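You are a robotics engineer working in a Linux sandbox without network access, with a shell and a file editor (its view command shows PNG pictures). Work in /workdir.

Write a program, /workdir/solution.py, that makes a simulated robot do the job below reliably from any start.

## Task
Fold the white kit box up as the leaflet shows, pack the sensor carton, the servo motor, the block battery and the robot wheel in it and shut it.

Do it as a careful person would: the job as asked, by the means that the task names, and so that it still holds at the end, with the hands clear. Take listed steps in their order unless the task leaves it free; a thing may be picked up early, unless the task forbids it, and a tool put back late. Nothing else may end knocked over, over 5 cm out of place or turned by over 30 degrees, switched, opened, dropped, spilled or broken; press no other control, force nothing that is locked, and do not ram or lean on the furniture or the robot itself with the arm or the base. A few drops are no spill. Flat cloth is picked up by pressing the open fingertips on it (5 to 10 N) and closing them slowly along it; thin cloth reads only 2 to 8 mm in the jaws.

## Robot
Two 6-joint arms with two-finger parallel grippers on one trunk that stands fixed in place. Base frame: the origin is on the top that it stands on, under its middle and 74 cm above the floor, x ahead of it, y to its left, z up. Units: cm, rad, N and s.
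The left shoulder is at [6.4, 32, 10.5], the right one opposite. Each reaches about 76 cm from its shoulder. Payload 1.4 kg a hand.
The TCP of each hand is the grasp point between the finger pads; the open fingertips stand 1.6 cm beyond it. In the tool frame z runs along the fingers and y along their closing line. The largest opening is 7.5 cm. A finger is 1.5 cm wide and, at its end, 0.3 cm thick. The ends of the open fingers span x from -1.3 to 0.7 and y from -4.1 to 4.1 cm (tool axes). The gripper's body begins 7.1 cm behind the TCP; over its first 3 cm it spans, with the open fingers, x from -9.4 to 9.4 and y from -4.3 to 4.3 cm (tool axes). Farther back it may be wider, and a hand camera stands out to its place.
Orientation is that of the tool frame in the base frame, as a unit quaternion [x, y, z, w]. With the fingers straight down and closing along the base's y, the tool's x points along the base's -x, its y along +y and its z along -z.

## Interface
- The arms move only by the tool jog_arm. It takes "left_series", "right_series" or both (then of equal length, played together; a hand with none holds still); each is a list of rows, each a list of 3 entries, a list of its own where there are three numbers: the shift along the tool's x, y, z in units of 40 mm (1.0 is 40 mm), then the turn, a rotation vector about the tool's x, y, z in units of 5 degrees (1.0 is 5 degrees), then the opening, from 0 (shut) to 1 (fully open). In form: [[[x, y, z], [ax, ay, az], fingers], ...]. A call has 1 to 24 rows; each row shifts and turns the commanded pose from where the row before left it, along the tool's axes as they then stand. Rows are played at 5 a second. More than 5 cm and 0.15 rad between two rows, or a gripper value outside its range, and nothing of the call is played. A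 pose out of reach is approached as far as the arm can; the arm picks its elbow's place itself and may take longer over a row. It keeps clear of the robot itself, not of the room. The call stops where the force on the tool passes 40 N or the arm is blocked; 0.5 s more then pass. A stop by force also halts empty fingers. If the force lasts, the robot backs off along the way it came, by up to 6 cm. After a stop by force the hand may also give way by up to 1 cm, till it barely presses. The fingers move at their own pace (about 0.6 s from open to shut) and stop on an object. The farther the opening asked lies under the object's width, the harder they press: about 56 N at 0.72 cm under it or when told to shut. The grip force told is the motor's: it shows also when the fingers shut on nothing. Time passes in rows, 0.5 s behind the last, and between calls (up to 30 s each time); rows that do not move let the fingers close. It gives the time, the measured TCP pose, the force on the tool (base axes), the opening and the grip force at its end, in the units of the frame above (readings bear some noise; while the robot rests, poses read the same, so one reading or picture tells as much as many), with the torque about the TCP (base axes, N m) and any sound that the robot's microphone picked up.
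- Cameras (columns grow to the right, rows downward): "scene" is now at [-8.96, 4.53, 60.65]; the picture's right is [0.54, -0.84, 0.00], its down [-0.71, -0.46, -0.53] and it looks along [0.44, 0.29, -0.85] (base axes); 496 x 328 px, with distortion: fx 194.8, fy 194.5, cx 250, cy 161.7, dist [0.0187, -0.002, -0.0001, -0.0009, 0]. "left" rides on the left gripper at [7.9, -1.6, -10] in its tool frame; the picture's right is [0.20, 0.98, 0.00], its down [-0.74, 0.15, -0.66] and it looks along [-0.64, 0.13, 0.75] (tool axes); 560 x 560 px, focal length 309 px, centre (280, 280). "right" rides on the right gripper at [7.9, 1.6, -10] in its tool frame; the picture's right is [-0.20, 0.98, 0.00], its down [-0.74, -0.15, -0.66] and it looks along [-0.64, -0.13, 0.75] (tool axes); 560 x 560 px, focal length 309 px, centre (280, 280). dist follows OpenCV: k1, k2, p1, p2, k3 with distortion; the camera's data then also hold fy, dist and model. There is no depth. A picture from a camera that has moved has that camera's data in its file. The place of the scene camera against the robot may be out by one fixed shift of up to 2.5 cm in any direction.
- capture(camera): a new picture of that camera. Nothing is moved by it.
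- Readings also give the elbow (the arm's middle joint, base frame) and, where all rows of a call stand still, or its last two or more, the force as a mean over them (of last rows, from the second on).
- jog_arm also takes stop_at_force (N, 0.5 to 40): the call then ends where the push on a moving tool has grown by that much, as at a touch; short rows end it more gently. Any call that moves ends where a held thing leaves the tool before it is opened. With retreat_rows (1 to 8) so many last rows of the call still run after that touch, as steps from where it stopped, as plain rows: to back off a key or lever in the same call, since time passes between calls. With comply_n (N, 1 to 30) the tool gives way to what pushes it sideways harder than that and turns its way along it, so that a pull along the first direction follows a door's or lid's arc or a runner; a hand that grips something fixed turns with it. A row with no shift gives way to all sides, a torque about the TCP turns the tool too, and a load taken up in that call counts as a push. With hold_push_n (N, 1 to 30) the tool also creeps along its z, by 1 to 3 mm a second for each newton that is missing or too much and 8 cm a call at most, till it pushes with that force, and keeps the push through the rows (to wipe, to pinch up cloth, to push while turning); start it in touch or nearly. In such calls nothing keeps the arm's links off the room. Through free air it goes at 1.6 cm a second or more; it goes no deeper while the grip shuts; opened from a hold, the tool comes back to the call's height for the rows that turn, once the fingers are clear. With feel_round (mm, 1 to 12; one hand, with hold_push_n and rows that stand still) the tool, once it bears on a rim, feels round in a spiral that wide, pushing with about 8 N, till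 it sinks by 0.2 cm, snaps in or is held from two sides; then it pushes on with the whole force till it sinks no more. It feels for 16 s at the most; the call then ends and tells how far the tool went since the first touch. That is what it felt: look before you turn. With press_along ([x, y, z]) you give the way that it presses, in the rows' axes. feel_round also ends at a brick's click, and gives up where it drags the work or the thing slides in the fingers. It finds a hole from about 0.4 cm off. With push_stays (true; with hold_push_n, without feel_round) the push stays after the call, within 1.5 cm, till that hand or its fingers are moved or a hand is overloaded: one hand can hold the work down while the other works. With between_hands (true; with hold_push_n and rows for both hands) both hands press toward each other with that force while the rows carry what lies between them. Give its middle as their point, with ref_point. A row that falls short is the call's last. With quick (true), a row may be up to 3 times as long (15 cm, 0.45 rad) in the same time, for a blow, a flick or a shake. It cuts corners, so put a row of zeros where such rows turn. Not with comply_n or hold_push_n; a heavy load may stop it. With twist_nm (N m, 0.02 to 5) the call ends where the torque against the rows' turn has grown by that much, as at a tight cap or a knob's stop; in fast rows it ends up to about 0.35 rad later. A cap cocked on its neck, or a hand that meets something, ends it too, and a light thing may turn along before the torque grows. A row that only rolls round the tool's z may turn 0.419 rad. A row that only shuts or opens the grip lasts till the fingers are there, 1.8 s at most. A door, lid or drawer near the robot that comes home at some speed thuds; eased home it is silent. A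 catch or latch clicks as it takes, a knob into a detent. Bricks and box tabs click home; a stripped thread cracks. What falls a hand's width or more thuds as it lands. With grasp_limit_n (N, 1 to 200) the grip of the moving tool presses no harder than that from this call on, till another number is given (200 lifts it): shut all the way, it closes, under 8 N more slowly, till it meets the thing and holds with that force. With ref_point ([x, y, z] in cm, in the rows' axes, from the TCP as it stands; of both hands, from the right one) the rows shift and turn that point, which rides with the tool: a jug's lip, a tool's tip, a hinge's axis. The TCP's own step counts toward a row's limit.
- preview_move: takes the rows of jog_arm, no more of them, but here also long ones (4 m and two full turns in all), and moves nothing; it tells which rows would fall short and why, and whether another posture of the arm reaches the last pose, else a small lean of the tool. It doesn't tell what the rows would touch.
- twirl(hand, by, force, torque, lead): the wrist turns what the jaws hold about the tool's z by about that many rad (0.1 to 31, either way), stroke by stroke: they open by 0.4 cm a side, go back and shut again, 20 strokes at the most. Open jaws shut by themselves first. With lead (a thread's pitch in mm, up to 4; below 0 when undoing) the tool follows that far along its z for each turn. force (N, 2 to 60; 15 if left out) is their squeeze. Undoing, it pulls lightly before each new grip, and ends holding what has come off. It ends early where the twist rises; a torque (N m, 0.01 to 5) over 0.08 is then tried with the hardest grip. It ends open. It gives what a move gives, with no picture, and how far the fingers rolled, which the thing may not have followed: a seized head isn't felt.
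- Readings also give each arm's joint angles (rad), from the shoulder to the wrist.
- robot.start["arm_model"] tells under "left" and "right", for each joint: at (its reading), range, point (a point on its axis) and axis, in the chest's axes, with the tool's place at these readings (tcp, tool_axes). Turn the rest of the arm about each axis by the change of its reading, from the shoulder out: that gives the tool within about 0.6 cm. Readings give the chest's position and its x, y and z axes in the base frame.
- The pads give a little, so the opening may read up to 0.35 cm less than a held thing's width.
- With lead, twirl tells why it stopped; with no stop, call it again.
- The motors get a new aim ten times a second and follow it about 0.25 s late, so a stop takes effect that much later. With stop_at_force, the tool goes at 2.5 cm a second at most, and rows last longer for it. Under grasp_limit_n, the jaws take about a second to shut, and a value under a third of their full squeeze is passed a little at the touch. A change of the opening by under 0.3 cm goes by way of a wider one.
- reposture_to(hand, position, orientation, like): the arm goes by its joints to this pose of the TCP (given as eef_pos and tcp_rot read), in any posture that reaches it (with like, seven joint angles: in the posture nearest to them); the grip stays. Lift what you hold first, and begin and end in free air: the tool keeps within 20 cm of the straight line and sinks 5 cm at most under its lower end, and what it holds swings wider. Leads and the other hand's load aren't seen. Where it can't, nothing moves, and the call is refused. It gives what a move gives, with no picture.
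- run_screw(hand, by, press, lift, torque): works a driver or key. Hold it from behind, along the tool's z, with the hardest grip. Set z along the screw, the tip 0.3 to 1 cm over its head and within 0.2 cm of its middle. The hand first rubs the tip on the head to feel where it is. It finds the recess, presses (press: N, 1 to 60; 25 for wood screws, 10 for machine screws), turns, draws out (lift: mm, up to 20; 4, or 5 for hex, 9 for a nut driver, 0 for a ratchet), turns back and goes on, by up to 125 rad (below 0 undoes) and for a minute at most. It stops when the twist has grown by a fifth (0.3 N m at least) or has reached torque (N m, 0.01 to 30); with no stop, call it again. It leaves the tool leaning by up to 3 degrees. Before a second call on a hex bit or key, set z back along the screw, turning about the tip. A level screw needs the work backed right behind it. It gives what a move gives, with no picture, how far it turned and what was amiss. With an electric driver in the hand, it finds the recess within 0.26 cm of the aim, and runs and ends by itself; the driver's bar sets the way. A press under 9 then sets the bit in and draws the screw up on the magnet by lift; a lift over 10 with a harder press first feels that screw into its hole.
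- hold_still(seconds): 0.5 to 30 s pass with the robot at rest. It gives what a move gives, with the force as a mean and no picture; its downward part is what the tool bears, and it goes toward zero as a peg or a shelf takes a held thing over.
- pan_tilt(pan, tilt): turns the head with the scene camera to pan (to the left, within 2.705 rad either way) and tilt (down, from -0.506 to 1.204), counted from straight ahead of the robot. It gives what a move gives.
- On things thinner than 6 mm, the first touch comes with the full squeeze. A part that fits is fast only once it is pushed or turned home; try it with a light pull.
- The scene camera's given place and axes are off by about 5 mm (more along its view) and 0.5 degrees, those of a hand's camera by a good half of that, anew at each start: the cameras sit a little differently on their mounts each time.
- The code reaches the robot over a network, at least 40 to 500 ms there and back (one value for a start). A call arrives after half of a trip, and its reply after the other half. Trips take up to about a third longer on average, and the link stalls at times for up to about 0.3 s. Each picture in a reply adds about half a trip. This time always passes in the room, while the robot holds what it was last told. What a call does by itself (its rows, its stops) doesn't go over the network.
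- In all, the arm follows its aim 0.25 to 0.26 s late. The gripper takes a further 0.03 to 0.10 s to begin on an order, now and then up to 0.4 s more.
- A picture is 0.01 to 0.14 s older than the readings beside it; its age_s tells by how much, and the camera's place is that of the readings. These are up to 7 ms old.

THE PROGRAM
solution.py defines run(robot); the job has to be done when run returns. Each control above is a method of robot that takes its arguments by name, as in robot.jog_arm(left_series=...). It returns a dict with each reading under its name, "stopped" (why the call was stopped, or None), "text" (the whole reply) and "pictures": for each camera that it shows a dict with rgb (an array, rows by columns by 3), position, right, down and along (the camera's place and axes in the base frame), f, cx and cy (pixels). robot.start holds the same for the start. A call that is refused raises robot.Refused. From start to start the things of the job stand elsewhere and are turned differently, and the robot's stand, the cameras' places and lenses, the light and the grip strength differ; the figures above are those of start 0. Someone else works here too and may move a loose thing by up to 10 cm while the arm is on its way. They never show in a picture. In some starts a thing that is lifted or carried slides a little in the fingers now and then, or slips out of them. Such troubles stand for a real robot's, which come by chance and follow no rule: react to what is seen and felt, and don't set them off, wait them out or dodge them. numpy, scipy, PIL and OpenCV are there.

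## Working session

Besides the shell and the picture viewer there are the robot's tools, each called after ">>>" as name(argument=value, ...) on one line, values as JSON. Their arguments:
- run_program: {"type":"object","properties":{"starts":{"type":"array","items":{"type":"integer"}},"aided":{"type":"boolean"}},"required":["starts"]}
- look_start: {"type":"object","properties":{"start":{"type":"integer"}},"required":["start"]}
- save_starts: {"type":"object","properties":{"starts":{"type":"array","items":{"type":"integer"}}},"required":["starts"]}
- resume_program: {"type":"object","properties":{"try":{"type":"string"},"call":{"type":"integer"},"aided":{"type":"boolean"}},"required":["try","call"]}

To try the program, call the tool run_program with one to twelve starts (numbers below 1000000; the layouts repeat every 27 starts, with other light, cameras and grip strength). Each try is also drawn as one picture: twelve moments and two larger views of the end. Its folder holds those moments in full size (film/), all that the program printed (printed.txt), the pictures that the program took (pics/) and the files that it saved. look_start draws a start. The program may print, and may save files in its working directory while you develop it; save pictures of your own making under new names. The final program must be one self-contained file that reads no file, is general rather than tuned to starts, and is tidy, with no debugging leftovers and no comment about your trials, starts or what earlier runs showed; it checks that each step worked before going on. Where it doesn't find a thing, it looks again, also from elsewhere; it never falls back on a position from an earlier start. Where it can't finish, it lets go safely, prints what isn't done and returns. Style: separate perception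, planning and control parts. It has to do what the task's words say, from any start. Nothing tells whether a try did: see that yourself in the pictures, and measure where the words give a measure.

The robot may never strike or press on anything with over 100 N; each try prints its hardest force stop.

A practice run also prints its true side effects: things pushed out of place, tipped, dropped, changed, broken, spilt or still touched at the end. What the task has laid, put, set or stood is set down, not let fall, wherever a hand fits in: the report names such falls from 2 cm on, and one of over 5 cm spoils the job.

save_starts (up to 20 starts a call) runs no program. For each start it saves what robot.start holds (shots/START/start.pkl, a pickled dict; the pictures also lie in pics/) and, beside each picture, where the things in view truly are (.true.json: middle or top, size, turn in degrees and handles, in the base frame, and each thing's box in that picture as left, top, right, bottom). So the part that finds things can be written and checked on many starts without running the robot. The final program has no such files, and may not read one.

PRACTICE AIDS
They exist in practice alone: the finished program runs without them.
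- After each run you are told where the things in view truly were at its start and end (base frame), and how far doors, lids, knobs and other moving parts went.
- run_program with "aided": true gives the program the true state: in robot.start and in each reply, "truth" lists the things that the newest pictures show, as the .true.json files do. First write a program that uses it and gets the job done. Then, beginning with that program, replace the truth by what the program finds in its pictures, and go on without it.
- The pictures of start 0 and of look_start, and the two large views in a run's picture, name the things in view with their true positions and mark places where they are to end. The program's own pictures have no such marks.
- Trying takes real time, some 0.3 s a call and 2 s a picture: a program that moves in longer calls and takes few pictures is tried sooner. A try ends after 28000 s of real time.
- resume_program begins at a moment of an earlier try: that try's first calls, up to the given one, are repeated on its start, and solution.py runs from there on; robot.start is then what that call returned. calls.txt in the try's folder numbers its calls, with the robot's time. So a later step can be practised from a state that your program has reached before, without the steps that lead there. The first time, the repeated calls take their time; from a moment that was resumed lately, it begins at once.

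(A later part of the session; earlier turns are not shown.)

```bash
cd /workdir && cat src/b_track.py
```

```text
# ======================================================================================================
# Perception
# ======================================================================================================

class View:
    """A picture with its camera."""

    def __init__(self, picture):
        self.rgb = np.asarray(picture['rgb'])
        self.position = np.array(picture['position'], float)
        self.axes = Rotation.from_matrix(np.column_stack([picture[k] for k in ('right', 'down', 'along')])).as_matrix()
        self.focal = np.array([picture['f'], picture.get('fy', picture['f'])])
        self.centre = np.array([picture['cx'], picture['cy']])
        self.radial = np.array(picture.get('dist', [0, 0]), float)[:2]
        self.size = np.array(self.rgb.shape[1::-1])
        self.hidden = np.zeros(self.rgb.shape[:2], np.uint8)

    def pixels(self, local):
        """Where points given in the camera's axes show."""
        xy = local[..., :2] / np.maximum(local[..., 2:], 0.5)
        r2 = np.minimum((xy ** 2).sum(-1, keepdims=True), 4)
        return xy * (1 + self.radial[0] * r2 + self.radial[1] * r2 ** 2) * self.focal + self.centre

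    def project(self, points):
        return self.pixels((points - self.position) @ self.axes)

    def hide(self, points):
        """Marks the convex hull of these points as hidden by the robot."""
        if ((points - self.position) @ self.axes[:, 2]).min() > 0.5:
            hull = cv2.convexHull(np.clip(self.project(points), -5000, 5000).astype(np.int32))
            cv2.fillConvexPoly(self.hidden, hull, 1)
            cv2.polylines(self.hidden, [hull], True, 1, int(self.size[0] / 40))

    def hide_balls(self, centres, radii):
        local = (centres - self.position) @ self.axes
        for pixel, (x, y, z), radius in zip(self.pixels(local), local, radii):
            if z > 1 and np.hypot(x, y) < 1.6 * z + radius:
                size = (radius + 0.7) * self.focal[0] * np.sqrt(x * x + y * y + z * z) / z ** 2
                cv2.circle(self.hidden, tuple(int(c) for c in pixel), int(size), 1, -1)

    def sees(self, pixels):
        inside = ((pixels > 3) & (pixels < self.size - 4)).all(-1)
        i = np.clip(pixels, 0, self.size - 1).astype(int)
        return inside & (self.hidden[i[..., 1], i[..., 0]] == 0)


def sample(image, pixels):
    return map_coordinates(image, [pixels[..., 1], pixels[..., 0]], order=1, mode='nearest')


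def edge_samples(spacing=0.35):
    """Points along all cut edges of the flat blank: panel index, place, and outward direction."""
    rows = []
    for i, panel in enumerate(PANELS.values()):
        for a, b, normal in panel.cuts:
            n = int(np.linalg.norm(b - a) / spacing)
            rows += [(i, *(a + (b - a) * (k + 0.5) / n), CARD / 2, *normal, 0) for k in range(n)]
    rows = np.array(rows)
    return rows[:, 0].astype(int), rows[:, 1:4], rows[:, 4:]


EDGE_PANEL, EDGE_POINT, EDGE_OUTWARD = edge_samples()


def covered(points, eye, placed):
    """Which points of the box frame lie behind a panel, seen from the eye."""
    result = np.zeros(len(points), bool)
    for name, (R, t) in placed.items():
        panel, start, end = PANELS[name], (eye - t) @ R, (points - t) @ R
        ray = end - start
        for height in (0, CARD):
            share = (height - start[2]) / np.where(abs(ray[:, 2]) < 1e-9, 1e-9, ray[:, 2])
            hit = start[:2] + share[:, None] * ray[:, :2]
            within = (hit @ panel.normals.T - (panel.outline * panel.normals).sum(1) < 0.05).all(1)
            result |= within & (share > 0) & ((1 - share) * np.linalg.norm(ray, axis=1) > 0.15) & \
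                ((abs(end[:, 2] - CARD / 2) > CARD / 2 + 0.01) | (height == CARD * (start[2] > 0)))
    return result


class Edges:
    """The cut edges of the box as a camera at this pose in the box frame should show them."""

    def __init__(self, view, eye, axes, angles):
        placed = fold(angles)
        R = np.array([placed[name][0] for name in PANELS])[EDGE_PANEL]
        t = np.array([placed[name][1] for name in PANELS])[EDGE_PANEL]
        middle = np.einsum('nij,nj->ni', R, EDGE_POINT) + t
        outward = np.einsum('nij,nj->ni', R, EDGE_OUTWARD)
        toward = unit(eye - middle)
        facing = (toward * R[:, :, 2]).sum(1)
        points = middle + R[:, :, 2] * np.sign(facing)[:, None] * CARD / 2
        local = (points - eye) @ axes
        pixels = view.pixels(local)
        along = unit(view.pixels(local + 0.05 * np.cross(R[:, :, 2], outward) @ axes) - pixels)
        normals = along @ [[0, 1], [-1, 0]]
        normals *= np.sign(((view.pixels(local + 0.05 * outward @ axes) - pixels) * normals).sum(1))[:, None]
        cut_shows = (toward * outward).sum(1) > 0.15
        keep = view.sees(pixels) & (local[:, 2] > 4) & ((abs(facing) > 0.12) | cut_shows) & ~covered(points, eye, placed)
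        self.placed, self.view, self.axes = placed, view, axes
        self.panel, self.points, self.local = EDGE_PANEL[keep], points[keep], local[keep]
        self.pixels, self.normals = pixels[keep], normals[keep]
        self.darkens = (cut_shows | ((R[:, 2, 2] > 0.95) & (middle[:, 2] < 1)))[keep]

    def shift(self, motion):
        """How the edges move in the picture as their points move like this in the box frame."""
        return (self.view.pixels(self.local + 1e-3 * motion @ self.axes) - self.pixels) / 1e-3

    def shifts(self, eye, hinges):
        """Picture motion for a shift and a turn of the camera and for each of these hinges."""
        motions = [-np.broadcast_to(a, self.points.shape) for a in (X, Y, Z)]
        motions += [np.cross(self.points - eye, a) for a in (X, Y, Z)]
        for name in hinges:
            R, t = self.placed[name]
            moved = np.isin(self.panel, CARRIED[name])[:, None]
            motions.append(moved * np.cross(R @ PANELS[name].axis, self.points - R @ PANELS[name].pivot - t) * np.pi / 180)
        return np.stack([self.shift(m) for m in motions], -1)


def carried_by(name):
    return [list(PANELS).index(name)] + [i for k, p in PANELS.items() if p.parent == name for i in carried_by(k)]


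CARRIED = {name: carried_by(name) for name in HINGES}


class EdgeFit:
    """Fits the camera's pose in the box frame and some hinge angles to the card's edges in a picture."""

    def __init__(self, view, eye, axes, angles, hinges, covariance):
        self.view, self.eye, self.axes, self.angles, self.hinges = view, eye, axes, angles, hinges
        self.prior, self.prior_weight = covariance, np.linalg.inv(covariance)
        self.image = np.log(view.rgb[..., 2].astype(np.float32) + 25)
        self.sharp = cv2.GaussianBlur(self.image, (0, 0), 0.8)
        self.rng = np.random.default_rng(0)

    def state(self, x):
        angles = {**self.angles, **{name: self.angles.get(name, 0) + a for name, a in zip(self.hinges, x[6:])}}
        return self.eye + x[:3], from_rotvec(x[3:6]) @ self.axes, angles

    def edges(self, x):
        eye, axes, angles = self.state(x)
        edges = Edges(self.view, eye, axes, angles)
        return edges, edges.shifts(eye, self.hinges)

    def search(self, x, covariance, blur, count, keep):
        """The best few of many random guesses, judged on a blurred picture."""
        edges, shifts = self.edges(x)
        pick = self.rng.permutation(len(edges.pixels))[:160]
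        soft = cv2.GaussianBlur(self.image, (0, 0), blur)
        slope = np.dstack([cv2.Sobel(soft, cv2.CV_32F, 1, 0), cv2.Sobel(soft, cv2.CV_32F, 0, 1)]) * blur / 8
        slope[self.view.hidden > 0] = 0
        slope[[0, -1]], slope[:, [0, -1]] = 0, 0
        steps = self.rng.standard_normal((count, len(x))) @ np.linalg.cholesky(covariance).T
        steps[0] = 0
        moved = edges.pixels[pick] + (steps @ shifts[pick].reshape(-1, len(x)).T).reshape(count, -1, 2)
        i = np.clip(moved + 0.5, 0, self.view.size - 1).astype(int)
        fall = -(slope[i[..., 1], i[..., 0]] * edges.normals[pick]).sum(-1)
        score = np.tanh(np.where(edges.darkens[pick], fall, abs(fall) / 2) / 0.05).sum(1)
        score -= 0.3 * (((x + steps) @ self.prior_weight) * (x + steps)).sum(1)
        chosen = []
        for k in np.argsort(-score)[:200]:
            if len(chosen) < keep and all(np.linalg.norm(moved[k] - moved[j], axis=1).mean() > 2 * blur for j in chosen):
                chosen.append(k)
        return x + steps[chosen]

    def refine(self, x, reaches):
        """Draws each edge to the nearest step in the picture, in ever shorter reaches."""
        for reach in reaches:
            edges, shifts = self.edges(x)
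            offsets = np.arange(-reach - 1, reach + 1.01, 0.5)
            values = sample(self.sharp, edges.pixels[:, None] + edges.normals[:, None] * offsets[:, None])
            fall = values[:, :-2] - values[:, 2:]
            fall = np.where(edges.darkens[:, None], fall, abs(fall))
            best = (np.minimum(fall, 0.12 + fall / 8) * np.exp(-0.5 * (offsets[1:-1] / reach) ** 2))[:, 1:-1].argmax(1) + 1
            before, peak, after = (fall[np.arange(len(best)), best + k] for k in (-1, 0, 1))
            found = offsets[best + 1] + 0.25 * np.clip((after - before) / (2 * peak - before - after + 1e-6), -2, 2)
            strength = np.clip((peak - 0.015) / 0.03, 0, 1)
            J = np.einsum('ni,nik->nk', edges.normals, shifts)
            step = np.zeros(len(x))
            for _ in range(5):
                weight = strength / (1 + ((found - J @ step) / (0.3 * reach)) ** 2) / max(1.5, reach / 3) ** 2
                information = J.T @ (J * weight[:, None]) + self.prior_weight
                step = np.linalg.solve(information, J.T @ (weight * found) - self.prior_weight @ x)
            x = x + step
        matched = (abs(found - J @ step) < 1.0) & (strength > 0.5)
        return dict(x=x, covariance=np.linalg.inv(information), edges=edges, matched=matched,
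                    score=matched.sum() - 0.5 * (~matched & edges.darkens).sum() - x @ self.prior_weight @ x)

    def solve(self):
        x = np.zeros(len(self.prior))
        edges, shifts = self.edges(x)
        if len(edges.pixels) < 20:
            return None
        spread = np.sqrt(np.einsum('nik,kl,nil->n', shifts, self.prior, shifts).mean())
        starts, covariance = [x], self.prior * 1.5
        for blur, count in ((6, 8000), (3, 3000)):
            if spread > blur:
                starts = [y for start in starts for y in self.search(start, covariance, blur, count, 5 if len(starts) == 1 else 1)]
                J = shifts.reshape(-1, len(x))
                covariance = np.linalg.inv(self.prior_weight + 3 * J.T @ J / len(J) / (2 * blur) ** 2)
        fits = [self.refine(start, (8, 6, 4, 3, 2)) for start in starts if len(self.edges(start)[0].pixels) >= 20]
        return max(fits, key=lambda fit: fit['score'], default=None)


class Estimate:
    """A Kalman filter over the errors of both arms and the pose of the box on the table.

    Each arm has 18 errors: its joints' zeros, the seat of its hand and the seat of its base.
    """

    ARM_SPREAD = np.r_[[0.012] * 3, [0.04] * 3, [0.25] * 3, [0.02] * 3, [0.3] * 3, [0.01] * 3]
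    PICTURE_SPREAD = np.r_[[0.07] * 3, [0.003] * 3]
    SLOT = {'left': slice(0, 18), 'right': slice(18, 36), 'box': slice(36, 39)}

    def __init__(self):
        self.x = np.zeros(39)
        self.covariance = np.diag(np.r_[self.ARM_SPREAD, self.ARM_SPREAD, 1, 1, 1] ** 2)
        self.camera_seat = {hand: np.zeros(3) for hand in HANDS}
        self.angles = {name: 0.0 for name in HINGES}
        self.angle_spread = {name: 0.0 for name in HINGES}

    @property
    def origin(self):
        return np.array([*self.x[36:38], 0])

    @property
    def heading(self):
        return turn(Z, self.x[38])

    def place_box(self, pose, shift, twist):
        self.x[36:] = pose
        self.covariance[36:], self.covariance[:, 36:] = 0, 0
        self.box_may_have_moved(shift, twist)

    def box_may_have_moved(self, shift, twist):
        self.covariance[36:, 36:] += np.diag([shift, shift, twist]) ** 2

    def expect(self, name, angle, spread):
        self.angles[name], self.angle_spread[name] = angle, spread

    @staticmethod
    def sensitivity(hand, q, at):
        points, _, _, R = arm_chain(hand, q)
        seat = np.block([[R, -skew(at - points[-1]) @ R], [0 * R, R]])
        base = np.block([[np.eye(3), -skew(at - shoulder(hand) * [1, 1, 0])], [0 * R, np.eye(3)]])
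        return np.hstack([jacobian(hand, q, at), seat, base])

    def true_pose(self, hand, q):
        """Where the TCP truly is when the joints read q."""
        x = self.x[self.SLOT[hand]]
        points, _, _, R = arm_chain(hand, q + x[:6])
        wrist, R, lean = points[-1] + R @ x[6:9], R @ from_rotvec(x[9:12]), from_rotvec(x[15:])
        foot = shoulder(hand) * [1, 1, 0]
        return foot + x[12:15] + lean @ (wrist + R @ (WRIST_TO_TCP - self.camera_seat[hand]) - foot), lean @ R

    def joints_for(self, hand, p, R):
        """The joint readings at which the TCP truly has this pose."""
        x = self.x[self.SLOT[hand]]
        foot, lean = shoulder(hand) * [1, 1, 0], from_rotvec(x[15:])
        wrist = foot + (p - R @ (WRIST_TO_TCP - self.camera_seat[hand]) - foot - x[12:15]) @ lean
        R = lean.T @ R @ from_rotvec(x[9:12]).T
        return inverse(hand, wrist + R @ (WRIST_TO_TCP - x[6:9]), R)[0] - x[:6]

    def correct(self, view, hand, q):
        """Moves the camera of a hand's picture to where it truly is."""
        (p, R), (true_p, true_R) = forward(hand, q), self.true_pose(hand, q)
        view.position = true_p + true_R @ ((view.position - p) @ R + self.camera_seat[hand])
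        view.axes = true_R @ R.T @ view.axes

    def observation(self, hand, q, position):
        """How the state moves a hand camera against the box, in the box's axes."""
        H = np.zeros((6, 39))
        H[:, self.SLOT[hand]] = self.sensitivity(hand, q, position)
        H[:2, 36:38], H[:3, 38], H[5, 38] = -np.eye(2), np.cross(position - self.origin, Z), -1
        return np.kron(np.eye(2), self.heading.T) @ H

    def fit_box(self, view, hand, q):
        """Fits the box in a corrected picture and, if it matches, takes in what that tells."""
        H = self.observation(hand, q, view.position)
        hinges = [name for name in HINGES if self.angle_spread[name] > 0]
        prior = np.diag(np.r_[self.PICTURE_SPREAD, [self.angle_spread[name] for name in hinges]] ** 2)
        prior[:6, :6] += H @ self.covariance @ H.T
        fitter = EdgeFit(view, (view.position - self.origin) @ self.heading, self.heading.T @ view.axes,
                         self.angles, hinges, prior)
        fit = self.last_fit = fitter.solve()
        if fit is None or fit['matched'].sum() < 40 or fit['matched'][fit['edges'].darkens].mean() < 0.6:
            return False
        gain = self.covariance @ H.T @ np.linalg.inv(prior[:6, :6])
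        self.x = self.x + gain @ fit['x'][:6]
        self.covariance = self.covariance - gain @ (prior - fit['covariance'])[:6, :6] @ gain.T
        self.angles = fitter.state(fit['x'])[2]
        for name, variance in zip(hinges, np.diag(fit['covariance'])[6:]):
            self.angle_spread[name] = max(np.sqrt(variance), 0.7)
        return True


def hide_own_hand(view, p, R, opening):
    for finger in (1, -1):
        for a, b in zip(FINGER_SECTIONS, FINGER_SECTIONS[1:]):
            corners = [(x, finger * (opening / 2 + y), z) for z, back, thick in (a, b) for x in (FINGER_FRONT, back) for y in (0, thick)]
            view.hide(p + np.array(corners) @ R.T)
    view.hide(p + np.array(list(itertools.product((-9.4, 0.9), (-5.2, 5.2), (-6.3, -12)))) @ R.T)


# The ends of the open fingers as their outlines show them to the hand's camera, in the tool frame.
OUTLINED_TIPS = np.array([[0.56, -3.96, 1.55], [0.56, 3.96, 1.55]])


def fingertip_pixel(grey, near):
    """The end of the dark finger that points up the picture near this pixel, or None."""
    left, top = (near - [26, 26]).astype(int)
    window = cv2.resize(grey[top:top + 60, left:left + 52], None, fx=4, fy=4, interpolation=cv2.INTER_LINEAR)
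    dark, bright = np.percentile(window, 6), np.median(window[:100])
    labels = cv2.connectedComponents((window < (dark + bright) / 2).astype(np.uint8))[1]
    rows, columns = np.nonzero(labels == np.bincount(labels[-1], minlength=2)[1:].argmax() + 1)
    if bright - dark < 35 or len(rows) < 1500 or not 20 < rows.min() < 190:
        return None
    end = np.sort(rows)[20]
    return np.array([left + (columns[(rows > end + 6) & (rows < end + 24)].mean() + 0.5) / 4, top + (end + 0.5) / 4]) - 0.5


def camera_seat_error(grey, view, p, R):
    """How far the hand's camera sits from its stated place, in the tool's axes, judged by the open fingers."""
    tips = p + OUTLINED_TIPS @ R.T
    stated = view.project(tips)
    seen = [fingertip_pixel(grey, pixel) for pixel in stated]
    if any(pixel is None for pixel in seen):
        return None
    motions = [np.broadcast_to(-a, tips.shape) for a in R.T] + [np.cross(tips - view.position, view.axes[:, 2])]
    J = np.column_stack([(view.project(tips + 1e-3 * m) - stated).ravel() / 1e-3 for m in motions])
    weights = np.diag(1 / np.array([0.3, 0.3, 0.3, 0.006]) ** 2)
    return np.linalg.solve(J.T @ J / 0.25 + weights, J.T @ (np.array(seen) - stated).ravel() / 0.25)[:3]
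```

```bash
cd /workdir && ./mk.sh exp/c2.py exp/t.py; python3 tools/resume.py 032 overS+; cat tools/resume.py; cat runs/033_start6/printed.txt | tail -30 | cut -c1-200
```

```text
try 032_start6 call 87
# usage: resume.py RUNDIR MARK -> patches solution.py with the state at that mark
import sys,pickle,glob
d=glob.glob(f'/workdir/runs/{sys.argv[1]}*')[0]; k,st=pickle.load(open(d+'/states.pkl','rb'))[sys.argv[2]]
total=len(open(d+'/calls.txt').read().strip().split('\n')); n=len(pickle.load(open(d+'/log.pkl','rb')))-1
s=open('/workdir/solution.py').read().replace('RESUME = None','RESUME = %r'%st.hex(),1)
open('/workdir/solution.py','w').write(s); print('try',d.split('/')[-1],'call',total-n+k)
  File "<frozen runpy>", line 88, in _run_code
  File "solution.py", line 1668, in run
    try: main(Dev(rec))
         ~~~~^^^^^^^^^^
  File "solution.py", line 1724, in main
    for g in GROUPS: group(d,g)
                     ~~~~~^^^^^
  File "solution.py", line 1709, in group
    d.make_room(T); do(d,steps.pop(0))
                    ~~^^^^^^^^^^^^^^^^
  File "solution.py", line 1695, in do
    d.lift_edge(n)
    ~~~~~~~~~~~^^^
  File "solution.py", line 1511, in lift_edge
    self.follow(hand, lift)
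    ~~~~~~~~~~~^^^^^^^^^^^^
  File "solution.py", line 1628, in follow
    if not self.STEP or len(stops) < 14 or grip_limit: return Job.follow(self, hand, stops, grip_limit)
                                                              ~~~~~~~~~~^^^^^^^^^^^^^^^^^^^^^^^^^^^^^^^
  File "solution.py", line 1398, in follow
    self.arms.follow({hand: self.on_box(stops)}, grip_limit)
    ~~~~~~~~~~~~~~~~^^^^^^^^^^^^^^^^^^^^^^^^^^^^^^^^^^^^^^^^
  File "solution.py", line 1282, in follow
    self.play({hand: self.aims_for(hand, stops) for hand, stops in paths.items()}, grip_limit)
    ~~~~~~~~~^^^^^^^^^^^^^^^^^^^^^^^^^^^^^^^^^^^^^^^^^^^^^^^^^^^^^^^^^^^^^^^^^^^^^^^^^^^^^^^^^
  File "solution.py", line 1332, in play
    raise Blocked(trouble)
<run_path>.Blocked: stopped in row 18 (right hand): the arm was blocked; the commanded pose is now the measured one
```

```bash
cd /workdir && python3 - <<'E'
s=open('exp/c2.py').read()
s=s.replace("""        for i in range(3):
            d.lift_edge(n)
""","""        for i in range(3):
            try: d.lift_edge(n)
            except Blocked as e:
                print('BLOCKED',e); hand=d.choice[1]; h=d.here(hand).but(opening=7.5); d.follow(hand,[h,h,h.shifted(2*Z),h.shifted(5*Z)],200); d.E.box_may_have_moved(.5,.03); d.look(hand); d.note('rec',hand)
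""")
open('exp/c2.py','w').write(s)
E
./mk.sh exp/c2.py exp/t.py; python3 tools/resume.py 032 overS+
```

```text
try 032_start6 call 87
```

>>> resume_program(try="032_start6", call=87, aided=true)

```text
start 6: the program crashed; ended at 710 s after 233 calls; force stops 7, the hardest at 42 N; side effects: none; picture: runs/034_start6/film.png
truly, at the start (base frame, cm): white kit box middle [25.6, -11.7, 0.2], turned 101.0 degrees; sensor carton middle [29.9, 18.9, 1.3], turned -109.0 degrees; white kit box inside top [25.5, -11.7, 0.3], turned 101.0 degrees; servo motor middle [21.8, 22.3, 1.4], turned -118.0 degrees; block battery middle [25.2, 30.4, 1.3], turned -107.0 degrees; robot wheel middle [33.1, 27.1, 1.3], turned -113.0 degrees; white kit box left front ear middle [36.8, -20.2, 0.2], turned to -0.0 degrees (shut 90.0, open 0.0); kit tray middle [27.5, 24.6, 0.6], turned -113.0 degrees; white kit box left side middle [27.7, -22.0, 0.2], turned to -0.0 degrees (shut 90.0, open 0.0); white kit box front wall middle [34.5, -9.9, 0.2], turned to -0.0 degrees (shut 90.0, open 0.0); white kit box wall top middle [37.1, -9.4, 0.2], turned to -0.0 degrees (shut 90.0, open 0.0); white kit box inner wall middle [39.7, -8.9, 0.2], turned to 0.0 degrees (shut 90.0, open 0.0); white kit box left back ear middle [18.9, -23.8, 0.2], turned to 0.0 degrees (shut 90.0, open 0.0); white kit box back wall middle [16.8, -13.5, 0.2], turned to -0.0 degrees (shut 90.0, open 0.0); white kit box right front ear middle [32.6, 0.4, 0.2], turned to -0.0 degrees (shut 90.0, open 0.0); white kit box left lid wing middle [10.1, -24.5, 0.2], turned to 0.0 degrees (shut 90.0, open 0.0)
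truly, at the end (base frame, cm): white kit box middle [30.3, -20.5, 0.2], turned 28.0 degrees; sensor carton middle [29.9, 18.9, 1.3], turned -109.0 degrees; white kit box inside top [30.3, -20.4, 0.3], turned 28.0 degrees; robot wheel middle [33.1, 27.1, 1.3], turned -113.0 degrees; white kit box lid middle [22.1, -5.1, 0.2], turned to 0.0 degrees (shut 90.0, open 0.0); white kit box lid flap middle [18.3, 2.0, 0.7], turned to 16.1 degrees (shut 90.0, open 0.0); white kit box back wall middle [26.1, -12.6, 0.2], turned to -0.0 degrees (shut 90.0, open 0.0); white kit box left lid wing middle [13.6, -9.3, 0.2], turned to 0.2 degrees (shut 90.0, open 0.0); white kit box right lid wing middle [30.3, -0.4, 0.2], turned to 0.3 degrees (shut 90.0, open 0.0); white kit box left back ear middle [22.3, -17.7, 2.8], turned to 90.0 degrees (shut 90.0, open 0.0); white kit box right back ear middle [32.8, -12.0, 3.1], turned to 89.6 degrees (shut 90.0, open 0.0); white kit box left side middle [22.9, -24.5, 2.5], turned to 83.8 degrees (shut 90.0, open 0.0); white kit box right side middle [38.0, -16.4, 2.5], turned to 76.1 degrees (shut 90.0, open 0.0); kit tray middle [27.5, 24.6, 0.6], turned -113.0 degrees; white kit box left front ear middle [28.5, -28.7, 2.8], turned to 89.4 degrees (shut 90.0, open 0.0); white kit box right front ear middle [38.5, -23.4, 3.1], turned to 88.7 degrees (shut 90.0, open 0.0)
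truly, parts that move: white kit box left front ear turns from 90 (shut) to 0 (open) degrees: -0 at the start, -0.7 to 172 on the way, 89.4 at the end; white kit box left side turns from 90 (shut) to 0 (open) degrees: -0 at the start, -0 to 89.6 on the way, 83.8 at the end; white kit box front wall turns from 90 (shut) to 0 (open) degrees: -0 at the start, -0.2 to 0.7 on the way, 0.1 at the end; white kit box wall top turns from 90 (shut) to 0 (open) degrees: -0 at the start, -5.1 to 6.1 on the way, -1.3 at the end; white kit box inner wall turns from 90 (shut) to 0 (open) degrees: 0 at the start, 0 to 51.7 on the way, 14.2 at the end; white kit box left back ear turns from 90 (shut) to 0 (open) degrees: 0 at the start, -0.6 to 172 on the way, 90 at the end; white kit box back wall turns from 90 (shut) to 0 (open) degrees: -0 at the start, -0.9 to 0.3 on the way, -0 at the end; white kit box right front ear turns from 90 (shut) to 0 (open) degrees: -0 at the start, -0.7 to 172 on the way, 88.7 at the end
dy   t644 [1.8 r 0 5 -15] hold [-17.5   4.5] lean 30  box [30.3, -20.3, 0.2] 28.0 t0
bent    t649 [-17.9 -11.5   0. ] F[ -0.   8. -12.] w0.00 
held    t665 [-17.9 -11.5   0. ] F[ -0.   8. -12.] w0.00 
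  look r True (67, 100) W-87~1(0)
left    t667 [-17.8 -11.2   6.1] F[ 2. -1. 11.] w0.00 
== lift FL
ready   t681 [1.5 r 1 0 0] 
touch   t684 [-24.2  -0.7  -0.5] F[  1.   1. -26.] w6.88 [-27.6  -0.8  -0.7] [-20.7  -0.7  -0.3] g13  box [30.2, -20.0, 0.2] 28.0 t0
lifted  t688 [-23.5  -0.8   0.8] F[  3.   1. -23.] w6.24 [-26.5  -0.8   1.8] [-20.6  -0.8  -0.3] g13 FL=44
left    t690 [-23.7  -0.7   4.6] F[4. 1. 8.] w7.47 FL=17
== over FL
ready   t706 [2.6 l 180 28 0] hold [-17.5   0. ] lean 30 
Traceback (most recent call last):
  File "solution.py", line 1668, in run
    try: main(Dev(rec))
         ~~~~^^^^^^^^^^
  File "solution.py", line 1726, in main
    for g in GROUPS: group(d,g)
                     ~~~~~^^^^^
  File "solution.py", line 1711, in group
    d.make_room(T); do(d,steps.pop(0))
                    ~~^^^^^^^^^^^^^^^^
  File "solution.py", line 1699, in do
    if k=='over': d.overbend(n,145 if n in WALLS else 172,('bottom',) if n in WALLS else ('lid',),15)
                  ~~~~~~~~~~^^^^^^^^^^^^^^^^^^^^^^^^^^^^^^^^^^^^^^^^^^^^^^^^^^^^^^^^^^^^^^^^^^^^^^^^^
  File "solution.py", line 1517, in overbend
    self.follow(hand, arc)
    ~~~~~~~~~~~^^^^^^^^^^^
  File "solution.py", line 1628, in follow
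    if not self.STEP or len(stops) < 14 or grip_limit: return Job.follow(self, hand, stops, grip_limit)
                                                              ~~~~~~~~~~^^^^^^^^^^^^^^^^^^^^^^^^^^^^^^^
  File "solution.py", line 1398, in follow
    self.arms.follow({hand: self.on_box(stops)}, grip_limit)
    ~~~~~~~~~~~~~~~~^^^^^^^^^^^^^^^^^^^^^^^^^^^^^^^^^^^^^^^^
  File "solution.py", line 1282, in follow
    self.play({hand: self.aims_for(hand, stops) for hand, stops in paths.items()}, grip_limit)
    ~~~~~~~~~^^^^^^^^^^^^^^^^^^^^^^^^^^^^^^^^^^^^^^^^^^^^^^^^^^^^^^^^^^^^^^^^^^^^^^^^^^^^^^^^^
  File "solution.py", line 1332, in play
    raise Blocked(trouble)
<run_path>.Blocked: stopped in row 18 (left hand): the force on the tool passed its limit at 42 N (the readings are from after the stop); the commanded pose is now the measured one
```

```bash
cd /workdir && G=xxx T=150 ./last.sh | grep -v '^  File\|^    ' | head -120
```

```text
00:05:52
runs/034_start6
goal [ 34.    -4.   150.01] 1.4 1 t221 S+=83 S-=84 box [26.1, -11.0, 0.2] 102.0 t0
ready   t231 [1.3 r S+ 1 0] 
gripped t234 [-1.   8.1  2.1] F[-0.  0. -2.] w0.23 S+=90 box [26.1, -11.2, 0.2] 102.0 t0
slid    t246 [-1.1  7.8  6.6] F[1. 1. 5.] w3.50 S+=83 box [33.9, -4.9, 0.2] -121.0 t0
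== lift IW
ready   t255 [0.8 r 1 -5 1.6] 
touch   t259 [13.1  1.8 -0.4] F[ -1.   0. -32.] w7.08 [16.7  1.8 -0.6] [ 9.6  1.8 -0.3] g16  box [33.7, -4.8, 0.2] -121.0 t0
lifted  t263 [12.1  1.4  1.7] F[ -2.   1. -28.] w5.72 [14.5  1.4  3.4] [9.8 1.4 0. ] g10 WT=6 IW=52
  look r True (112, 131) WT11~5(1) IW10~6(21)
left    t265 [12.7  1.7  6.5] F[-1.  0. -0.] w7.31 WT=1 IW=21
goal [24. -6. 30.] 2.4 0 t265 
ready   t276 [1.3 r S+ 1 0] 
gripped t277 [-1.   8.3  2.4] F[1. 0. 3.] w0.96  box [33.8, -4.8, 0.2] -121.0 t0
slid    t289 [-1.3  8.3  6.5] F[0. 0. 4.] w3.52  box [24.8, -6.3, 0.2] 119.0 t0
== ear fe-
ready   t306 [2.3 r -15 [-10.   0.]] hold [-9.  4.] lean 15 
bent    t310 [ 2.1 -7.2  0.8] F[ 0. -2.  1.] w0.02 S-=71 fe-=172
  look r True (124, 184) S-76~1(71)
left    t313 [ 8.7 -4.1  6.4] F[0. 0. 5.] w0.02 fe-=90
== ear fe+
ready   t334 [2.3 l -15 [5. 0.]] hold [-9.  0.] lean 30  box [24.9, -6.1, 0.2] 119.0 t0
bent    t339 [2.3 7.5 0.8] F[-1.  2. -0.] w0.03 S+=72 fe+=172
left    t342 [8.8 4.2 6.4] F[1. 0. 5.] w0.03 fe+=90
goal [ 24.     0.   170.01] 2.3 0 t342 
ready   t356 [1.2 r S- 1 0]  box [25.0, -5.8, 0.2] 119.0 t0
gripped t357 [-1.  -8.3  2.3] F[0. 0. 4.] w1.62 S-=74 box [24.8, -5.6, 0.2] 119.0 t0
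  look r False (99, 164) S-71~1(84)
slid    t370 [-1.2 -7.9  6.5] F[1. 0. 5.] w3.51 S-=84 box [24.5, -0.9, 0.2] -101.0 t0
== ear be-
ready   t386 [2.0 l -15 [-10.   0.]] hold [9. 4.] lean 30 
bent    t391 [-1.9 -7.3  0.8] F[-0. -2.  0.] w0.03 S-=70 be-=172
left    t393 [-8.4 -4.   7. ] F[-0. -0.  3.] w0.03 be-=90
== ear be+
ready   t412 [2.4 r 0 [5. 0.]] hold [ 9. -4.] lean 30  box [24.6, -0.9, 0.2] -101.0 t0
bent    t417 [-2.2  7.5  0.9] F[0. 2. 1.] w0.00 S+=76 be+=172
left    t419 [-8.7  4.5  6.5] F[-1.  0.  4.] w0.00 be+=90
goal [30. -2. 20.] 1.2 2 t419 
ready   t439 [1.3 r S- 1 0]  box [24.9, -1.1, 0.2] -101.0 t0
gripped t442 [-1.1 -8.1  2.1] F[ 0. -0. -1.] w0.23 S-=89 box [24.9, -1.2, 0.2] -101.0 t0
  look r False (128, 198) S-70~1(84)
slid    t454 [-1.2 -8.3  6.8] F[0. 0. 4.] w3.49 S-=84 box [30.4, -2.6, 0.2] 109.0 t0
== roll 
ready   t471 [1.5 l -1 2 25 30] hold [-4.  0.] lean 42 WT=-5 IW=4 box [30.5, -2.5, 0.1] 109.0 t0
step    t473 [12.1  3.   4.5] F[-0.  1.  0.] w0.03 WT=-2 IW=14
step    t476 [8.6 1.6 7.1] F[0. 0. 0.] w0.60 
step    t477 [8.2 1.1 5.2] F[ 0. -0. -0.] w6.24 
step    t479 [6.7 1.1 3.2] F[ 0. -0. -0.] w6.24 
step    t481 [6.  1.2 2.2] F[ 0. -1. -0.] w3.90 
step    t482 [6.2 2.1 1.6] F[-0. -0.  1.] w1.35 
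bent    t482 [6.2 2.1 1.6] F[-0. -0.  1.] w1.35 
shut    t484 [6.2 2.1 1.6] F[ 0. -0.  1.] w0.22 fe+=89 box [30.5, -2.5, 0.2] 109.0 t0
  look l False (51, 103) FW90~3(0) WT90~3(-1) IW90~3(14)
left    t485 [6.5 2.3 6.7] F[-0.  1.  3.] w3.05  box [30.5, -2.5, 0.1] 109.0 t0
goal [ 30.   -20.   300.02] 2.5 0 t485 
ready   t499 [1.3 r S- 1 0]  box [30.5, -2.5, 0.2] 109.0 t0
gripped t502 [-1.2 -8.1  2.1] F[-0.  0. -1.] w0.23 S-=89 box [30.6, -2.7, 0.2] 109.0 t0
slid    t510 [-1.3 -8.2  6.9] F[ 1. -1.  5.] w3.51 S-=84 box [30.2, -20.7, 0.2] 29.0 t0
== lift W+
ready   t521 [1.5 l 1 0 0] 
BLOCKED stopped in row 1 (left hand): the force on the tool passed its limit at 40 N (the readings are from after the stop); the commanded pose is now the measured one
rec     t525 [-19.2   7.9   4.1] F[-0. -0.  7.] w7.47  box [30.3, -20.6, 0.2] 29.0 t0
ready   t531 [1.5 l 1 0 0] 
BLOCKED stopped in row 1 (left hand): the force on the tool passed its limit at 40 N (the readings are from after the stop); the commanded pose is now the measured one
rec     t536 [-19.1   8.1   3.7] F[0. 0. 9.] w7.51  box [30.4, -20.5, 0.2] 29.0 t0
ready   t541 [1.5 l 1 0 0] 
BLOCKED stopped in row 1 (left hand): the force on the tool passed its limit at 40 N (the readings are from after the stop); the commanded pose is now the measured one
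rec     t546 [-19.    8.3   3.7] F[0. 0. 9.] w7.52  box [30.4, -20.4, 0.2] 29.0 t0
== over W+
ready   t566 [2.4 l 0 28 -15] hold [-13.5   0. ] lean 15 
bent    t571 [-19.2   4.8   0.1] F[  1.  -1. -10.] w0.00 
held    t586 [-19.1   4.8   0.2] F[  1.  -1. -10.] w0.00 
  look l False (113, 181) W+100~12(0)
left    t589 [-19.3   9.8   5.5] F[-2.  2.  7.] w0.00 
== lift W-
ready   t603 [1.4 l -1 0 1.6]  box [30.5, -20.4, 0.2] 29.0 t0
BLOCKED stopped in row 1 (left hand): the force on the tool passed its limit at 40 N (the readings are from after the stop); the commanded pose is now the measured one
rec     t608 [-17.2  -8.2   3.7] F[-0.  0.  9.] w7.47  box [30.5, -20.3, 0.2] 29.0 t0
ready   t614 [1.4 l -1 0 1.6] 
BLOCKED stopped in row 1 (left hand): the force on the tool passed its limit at 40 N (the readings are from after the stop); the commanded pose is now the measured one
rec     t619 [-17.1  -8.2   3.8] F[-0.  0.  8.] w7.48  box [30.4, -20.3, 0.2] 29.0 t0
ready   t625 [1.4 l -1 0 1.6] 
BLOCKED stopped in row 1 (left hand): the force on the tool passed its limit at 40 N (the readings are from after the stop); the commanded pose is now the measured one
rec     t629 [-17.1  -8.1   3.9] F[-0.  0.  8.] w7.48  box [30.3, -20.2, 0.2] 28.0 t0
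== over W-
ready   t644 [1.8 r 0 5 -15] hold [-17.5   4.5] lean 30  box [30.3, -20.3, 0.2] 28.0 t0
bent    t649 [-17.9 -11.5   0. ] F[ -0.   8. -12.] w0.00 
held    t665 [-17.9 -11.5   0. ] F[ -0.   8. -12.] w0.00 
  look r True (67, 100) W-87~1(0)
left    t667 [-17.8 -11.2   6.1] F[ 2. -1. 11.] w0.00 
== lift FL
ready   t681 [1.5 r 1 0 0] 
touch   t684 [-24.2  -0.7  -0.5] F[  1.   1. -26.] w6.88 [-27.6  -0.8  -0.7] [-20.7  -0.7  -0.3] g13  box [30.2, -20.0, 0.2] 28.0 t0
lifted  t688 [-23.5  -0.8   0.8] F[  3.   1. -23.] w6.24 [-26.5  -0.8   1.8] [-20.6  -0.8  -0.3] g13 FL=44
left    t690 [-23.7  -0.7   4.6] F[4. 1. 8.] w7.47 FL=17
== over FL
ready   t706 [2.6 l 180 28 0] hold [-17.5   0. ] lean 30 
Traceback (most recent call last):
<run_path>.Blocked: stopped in row 18 (left hand): the force on the tool passed its limit at 42 N (the readings are from after the stop); the commanded pose is now the measured one
```

View /workdir/runs/034_start6/film.png

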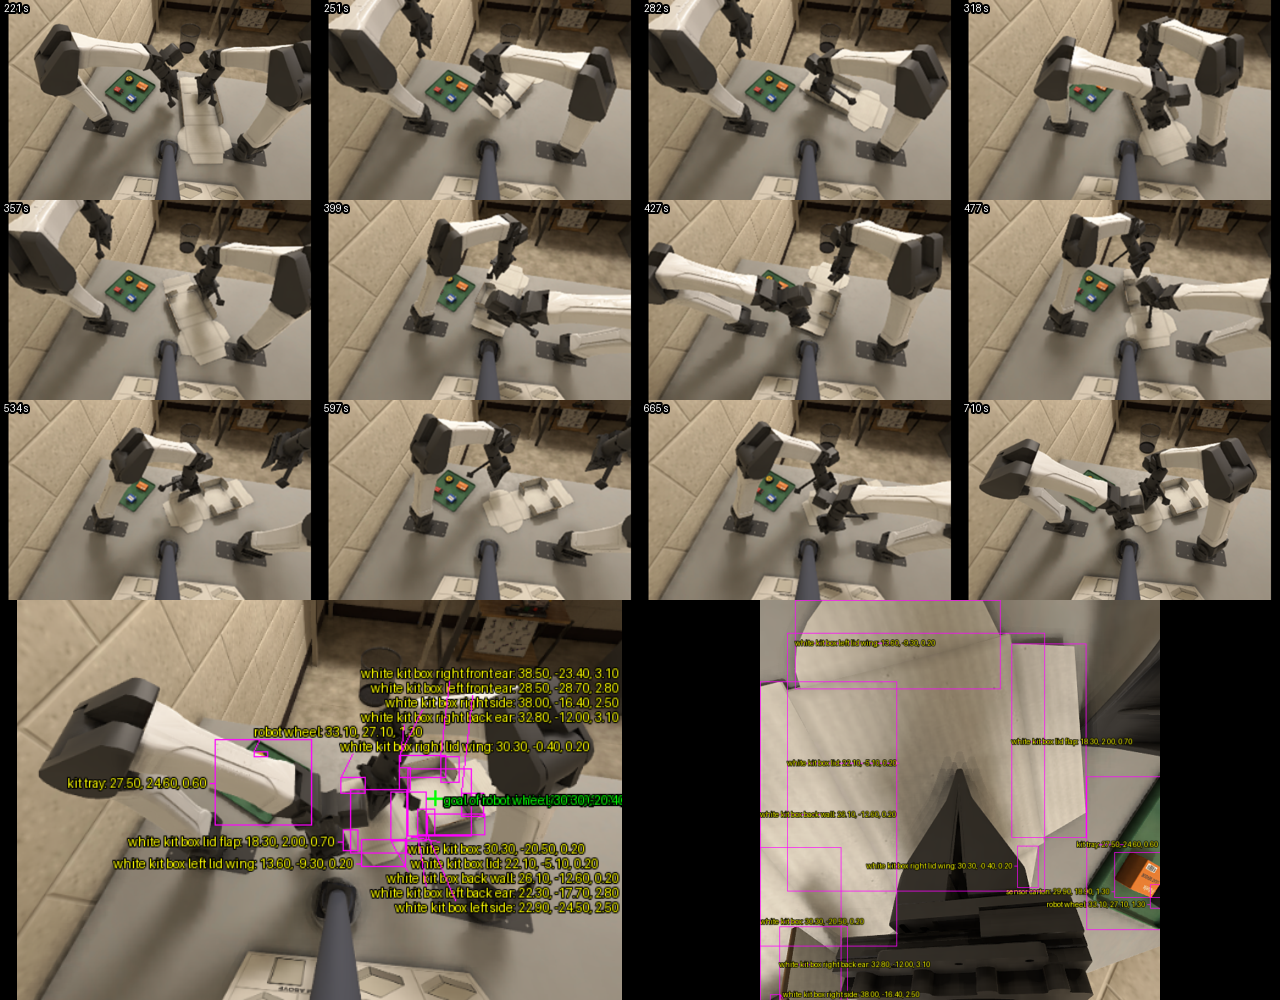

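```bash
cd /workdir && cat > tools/calls.py <<'E'
import sys,pickle,glob,numpy as np
np.set_printoptions(precision=1,suppress=True,linewidth=200)
d=glob.glob(f'/workdir/runs/{sys.argv[1]}*')[0]; log=pickle.load(open(d+'/log.pkl','rb'))
a,b=float(sys.argv[2]),float(sys.argv[3])
for i,(n,k,o) in enumerate(log):
    if a<=o.get('time',-1)<=b:
        hs=[h for h in('left','right') if h+'_series' in k]
        print(i,'%.1f'%o['time'],n,*['%s x%d p%s F%s w%.2f g%.0f'%(h[0],len(k[h+'_series']),np.array(o[h+'_eef_pos']),np.array(o[h+'_ft_force']),o[h+'_gripper_width'],o[h+'_gripper_force']) for h in hs],(o.get('stopped') or '')[:60])
E
python3 tools/calls.py 034 250 265;python3 tools/calls.py 034 517 527; python3 tools/calls.py 034 678 712; ls runs/034_start6 ; grep -o "lid flap turns[^;]*\|lid wing turns[^;]*" -r runs/034_start6/*.txt | head
```

```text
11 250.9 jog_arm r x11 p[22.6 -0.2  8.1] F[ 0.4 -0.9  1.5] w7.50 g0 
13 252.8 jog_arm r x5 p[22.4  0.2  2.7] F[1.1 0.1 1.4] w7.50 g0 
14 253.6 jog_arm r x1 p[22.1 -0.1  2.4] F[1.3 0.8 0.5] w7.50 g0 
15 254.4 jog_arm r x1 p[22.3  0.1  2.4] F[-0.4 -1.8 -1.5] w7.50 g0 
16 255.1 jog_arm r x1 p[22.3  0.2  2.6] F[ 0.8  0.5 -1.2] w7.50 g0 
17 257.3 jog_arm r x8 p[22.   0.1  1.5] F[ 4.1 -0.5 31.7] w7.49 g0 
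18 258.6 jog_arm r x1 p[22.2 -0.   1.5] F[-4.   2.3 28.1] w7.08 g16 
19 262.8 jog_arm r x18 p[23.7 -0.7  2.9] F[-4.9  1.  29.6] w5.72 g10 
20 264.6 jog_arm r x6 p[23.  -0.8  7.7] F[-1.4 -2.4 -2.1] w7.31 g0 
126 517.4 jog_arm l x10 p[28.2 -1.2  8.6] F[-0.4 -0.4  0.4] w7.49 g0 
128 519.3 jog_arm l x5 p[27.7 -1.1  3.1] F[-0.5  0.5  1.2] w7.49 g0 
129 520.1 jog_arm l x1 p[27.9 -1.1  2.8] F[-3.7  4.2 -0.9] w7.49 g0 
130 520.8 jog_arm l x1 p[27.9 -1.3  2.8] F[-1.   1.4  0.6] w7.49 g0 
131 523.0 jog_arm l x8 p[27.9 -1.   1.3] F[-4.6  0.7 27.9] w7.48 g0 
132 523.9 jog_arm l x1 p[27.5 -0.8  2.1] F[-0.3 -1.8  3.8] w7.17 g0 stopped in row 1 (left hand): the force on the tool passed i
133 525.2 jog_arm l x4 p[27.6 -0.8  6.2] F[ 0.1  0.5 -2.3] w7.47 g0 
135 526.9 jog_arm l x1 p[28.2 -0.8  7.2] F[ 2.2 -2.3 -1.3] w7.47 g0 
216 678.8 jog_arm r x5 p[18.9  0.8  2.1] F[0.1 0.4 6.4] w7.50 g0 
217 679.5 jog_arm r x1 p[18.9  0.7  2.2] F[-0.1 -0.3  0.6] w7.51 g0 
218 680.4 jog_arm r x1 p[18.9  0.7  2.2] F[-1.3 -1.4 -0.8] w7.51 g0 
219 681.2 jog_arm r x1 p[18.9  0.7  2.2] F[-0.3  0.4 -0.3] w7.51 g0 
220 683.4 jog_arm r x8 p[18.7  0.8  1.5] F[ 0.  -6.6 32.9] w7.45 g0 
221 684.3 jog_arm r x1 p[18.9  0.5  1.5] F[-1.   4.8 33.4] w6.88 g13 
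222 687.7 jog_arm r x14 p[19.3 -0.6  2.2] F[-3.3  1.4 32.3] w6.24 g13 
223 689.5 jog_arm r x6 p[19.2 -0.2  6. ] F[ 0.3  0.6 -2.1] w7.47 g0 
225 694.4 jog_arm r x3 p[22.3 -5.9  6.6] F[-4.1 -2.4 -1.3] w0.00 g44 
226 696.6 jog_arm r x8 p[22.4 -5.5  1.7] F[ 0.4 -2.6 19.6] w0.00 g44 
227 701.2 jog_arm l x20 p[15.7  3.3  8.4] F[ 1.1 -1.1  1.1] w0.01 g46 
229 703.4 jog_arm l x6 p[15.1  2.9  2.7] F[-6.2  8.4 18.4] w0.01 g46 
230 704.2 jog_arm l x1 p[15.1  2.9  2.7] F[-7.4  5.7 14.1] w0.01 g46 
231 705.0 jog_arm l x1 p[15.1  2.9  2.7] F[-6.4  3.7 12.3] w0.01 g46 
232 705.7 jog_arm l x1 p[15.1  2.9  2.7] F[-6.4  4.  12.2] w0.01 g46 
233 709.9 jog_arm l x19 p[15.5  3.2  2.5] F[-0.3  1.2  3.3] w0.02 g1 stopped in row 18 (left hand): the force on the tool passed 
calls.txt
film
film.png
log.pkl
pics
printed.txt
solution.py
states.pkl
```

```bash
cd /workdir && ls runs/034_start6/film runs/034_start6/pics | tail -22; cat tools/mont.py; python3 - <<'E'
import pickle,numpy as np
np.set_printoptions(precision=2,suppress=True,linewidth=200)
log=pickle.load(open('/workdir/runs/034_start6/log.pkl','rb'))
for i in (227,229,232,233):
    o=log[i][2]; print({k:v for k,v in o.items() if k.startswith(('left','right')) and ('joint' in k or 'force' in k or 'torque' in k or 'pos' in k)})
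print(log[233][2]['text'][:900])
print(log[229][1])
E
```

```text
303_left.json
303_left.png
311_left.json
311_left.png
313_left.json
313_left.png
321_left.json
321_left.png
323_left.json
323_left.png
332_left.json
332_left.png
336_right.json
336_right.png
345_right.json
345_right.png
349_right.json
349_right.png
358_right.json
358_right.png
363_left.json
363_left.png
import sys, cv2, numpy as np
def mont(files,out,cols=3,scale=1.0,labels=None):
    ims=[cv2.imread(f) if isinstance(f,str) else f for f in files]
    ims=[cv2.resize(i,None,fx=scale,fy=scale,interpolation=cv2.INTER_CUBIC if scale>1 else cv2.INTER_AREA) for i in ims]
    h=max(i.shape[0] for i in ims); w=max(i.shape[1] for i in ims)
    rows=(len(ims)+cols-1)//cols
    M=np.zeros((rows*h,cols*w,3),np.uint8)
    for k,i in enumerate(ims):
        r,c=divmod(k,cols); M[r*h:r*h+i.shape[0],c*w:c*w+i.shape[1]]=i
        lab=labels[k] if labels else (files[k][-28:] if isinstance(files[k],str) else str(k))
        cv2.putText(M,lab,(c*w+3,r*h+14),0,0.45,(0,255,255),1)
    cv2.imwrite(out,M)
if __name__=='__main__':
    mont(sys.argv[4:],sys.argv[1],int(sys.argv[2]),float(sys.argv[3]))
{'left_eef_pos': [15.74, 3.27, 8.45], 'left_ft_force': [1.1, -1.1, 1.1], 'left_wrist_torque': [0.1, 0.09, -0.02], 'left_gripper_force': 46.1, 'left_joint angles': [1.433, -0.372, 0.0, 2.414, 0.569, 1.674, -1.304], 'right_eef_pos': [22.37, -5.52, 1.67], 'right_ft_force': [0.8, -0.7, 20.3], 'right_wrist_torque': [0.08, -0.02, -0.01], 'right_gripper_force': 44.4, 'right_joint angles': [0.71, 0.504, 0.0, 1.772, 1.079, 1.121, 0.166], "left joints allow a turn about the tool's z of": [0.698, -3.665]}
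{'left_eef_pos': [15.14, 2.92, 2.69], 'left_ft_force': [-6.2, 8.4, 18.4], 'left_wrist_torque': [0.19, 0.13, -0.07], 'left_gripper_force': 46.3, 'left_joint angles': [1.473, -0.251, 0.0, 2.587, 0.281, 1.71, -1.274], 'right_eef_pos': [22.37, -5.52, 1.66], 'right_ft_force': [1.4, -1.5, 19.0], 'right_wrist_torque': [0.09, -0.01, -0.01], 'right_gripper_force': 44.3, 'right_joint angles': [0.71, 0.504, 0.0, 1.773, 1.079, 1.121, 0.166], "left joints allow a turn about the tool's z of": [0.698, -3.665]}
{'left_eef_pos': [15.11, 2.93, 2.69], 'left_ft_force': [-6.4, 4.0, 12.2], 'left_mean force': [-6.68, 3.92, 13.47], 'left_wrist_torque': [0.19, 0.04, 0.13], 'left_gripper_force': 46.3, 'left_joint angles': [1.473, -0.258, 0.0, 2.594, 0.274, 1.705, -1.278], 'right_eef_pos': [22.37, -5.52, 1.66], 'right_ft_force': [2.3, -1.2, 19.2], 'right_mean force': [1.35, -1.53, 19.81], 'right_wrist_torque': [0.11, -0.08, 0.02], 'right_gripper_force': 43.9, 'right_joint angles': [0.71, 0.504, 0.0, 1.773, 1.079, 1.121, 0.166], "left joints allow a turn about the tool's z of": [0.698, -3.665]}
{'left_eef_pos': [15.53, 3.25, 2.53], 'left_ft_force': [-0.3, 1.2, 3.3], 'left_wrist_torque': [0.08, 0.04, -0.04], 'left_gripper_force': 0.6, 'left_joint angles': [1.381, -0.096, 0.0, 2.356, 0.59, 1.574, -1.33], 'right_eef_pos': [21.86, -5.71, 2.36], 'right_ft_force': [0.5, 0.7, 0.9], 'right_wrist_torque': [0.02, 0.08, 0.03], 'right_gripper_force': 43.4, 'right_joint angles': [0.702, 0.503, 0.0, 1.768, 1.117, 1.093, 0.169], "left joints allow a turn about the tool's z of": [0.698, -3.665]}
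time: 709.9
left_eef_pos: [15.53, 3.25, 2.53]
left_tcp_rot: [0.967, 0.211, -0.002, 0.145]
left_ft_force: [-0.3, 1.2, 3.3]
left_wrist_torque: [0.08, 0.04, -0.04]
left_gripper_width: 0.02
left_gripper_force: 0.6
left_joint angles: [1.381, -0.096, 0.0, 2.356, 0.59, 1.574, -1.33]
left_elbow: [6.16, 30.61, 36.81]
right_eef_pos: [21.86, -5.71, 2.36]
right_tcp_rot: [-0.226, 0.938, 0.163, -0.208]
right_ft_force: [0.5, 0.7, 0.9]
right_wrist_torque: [0.02, 0.08, 0.03]
right_gripper_width: 0.0
right_gripper_force: 43.4
right_joint angles: [0.702, 0.503, 0.0, 1.768, 1.117, 1.093, 0.169]
right_elbow: [17.25, -20.59, 33.63]
left joints allow a turn about the tool's z of: [0.698, -3.665]
chest position: [0.0, -0.01, 10.5]
chest axes: [[1.0, 0.0, 0.0], [0.0, 1.0, 0.0], [0.0, 0.0, 1.0]]
head pan, tilt: [0.201, 1.059]
stops so far: 7, the hardest at 42 N
stopped in row 18 (left hand): the force on the too
{'left_series': [[[-0.017419145009056107, 0.026697792029279615, 0.020333850852528368], [0.021918213589550012, 0.006683496808077416, -0.03254356896115832], 0.0], [[0.009052708593560213, -0.2672320803010634, 0.38535547785789664], [0.1869630201591798, 0.048448379354430166, -0.03473494700588689], 0.0], [[-0.0035247957083199017, -0.17579086339849442, 0.30258946614193394], [0.000691524251421554, -0.0010252895621014832, -0.05863396324150685], 0.0], [[-0.0026718821195390956, -0.17104952764845252, 0.3030916879832352], [0.0006969537377925327, -0.0010224964786282014, -0.007651488265397408], 0.0], [[-0.002582006606856032, -0.17056013776747972, 0.3036312939088752], [0.0006997857089013944, -0.0010214445338645776, -0.0006137137117087714], 0.0], [[-0.0025846637174858217, -0.17080547908614457, 0.3042040001542796], [0.0007022993875042677, -0.0010205944429350687, -0.0006135735764479798], 0.0]]}
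```

```bash
cd /workdir && ls runs/034_start6/film; python3 tools/mont.py view/a.png 2 1 runs/034_start6/pics/363_left.png runs/034_start6/film/$(ls runs/034_start6/film | tail -1)
```

```text
00_221s.png
01_251s.png
02_282s.png
03_318s.png
04_357s.png
05_399s.png
06_427s.png
07_477s.png
08_534s.png
09_597s.png
10_665s.png
11_710s.png
```

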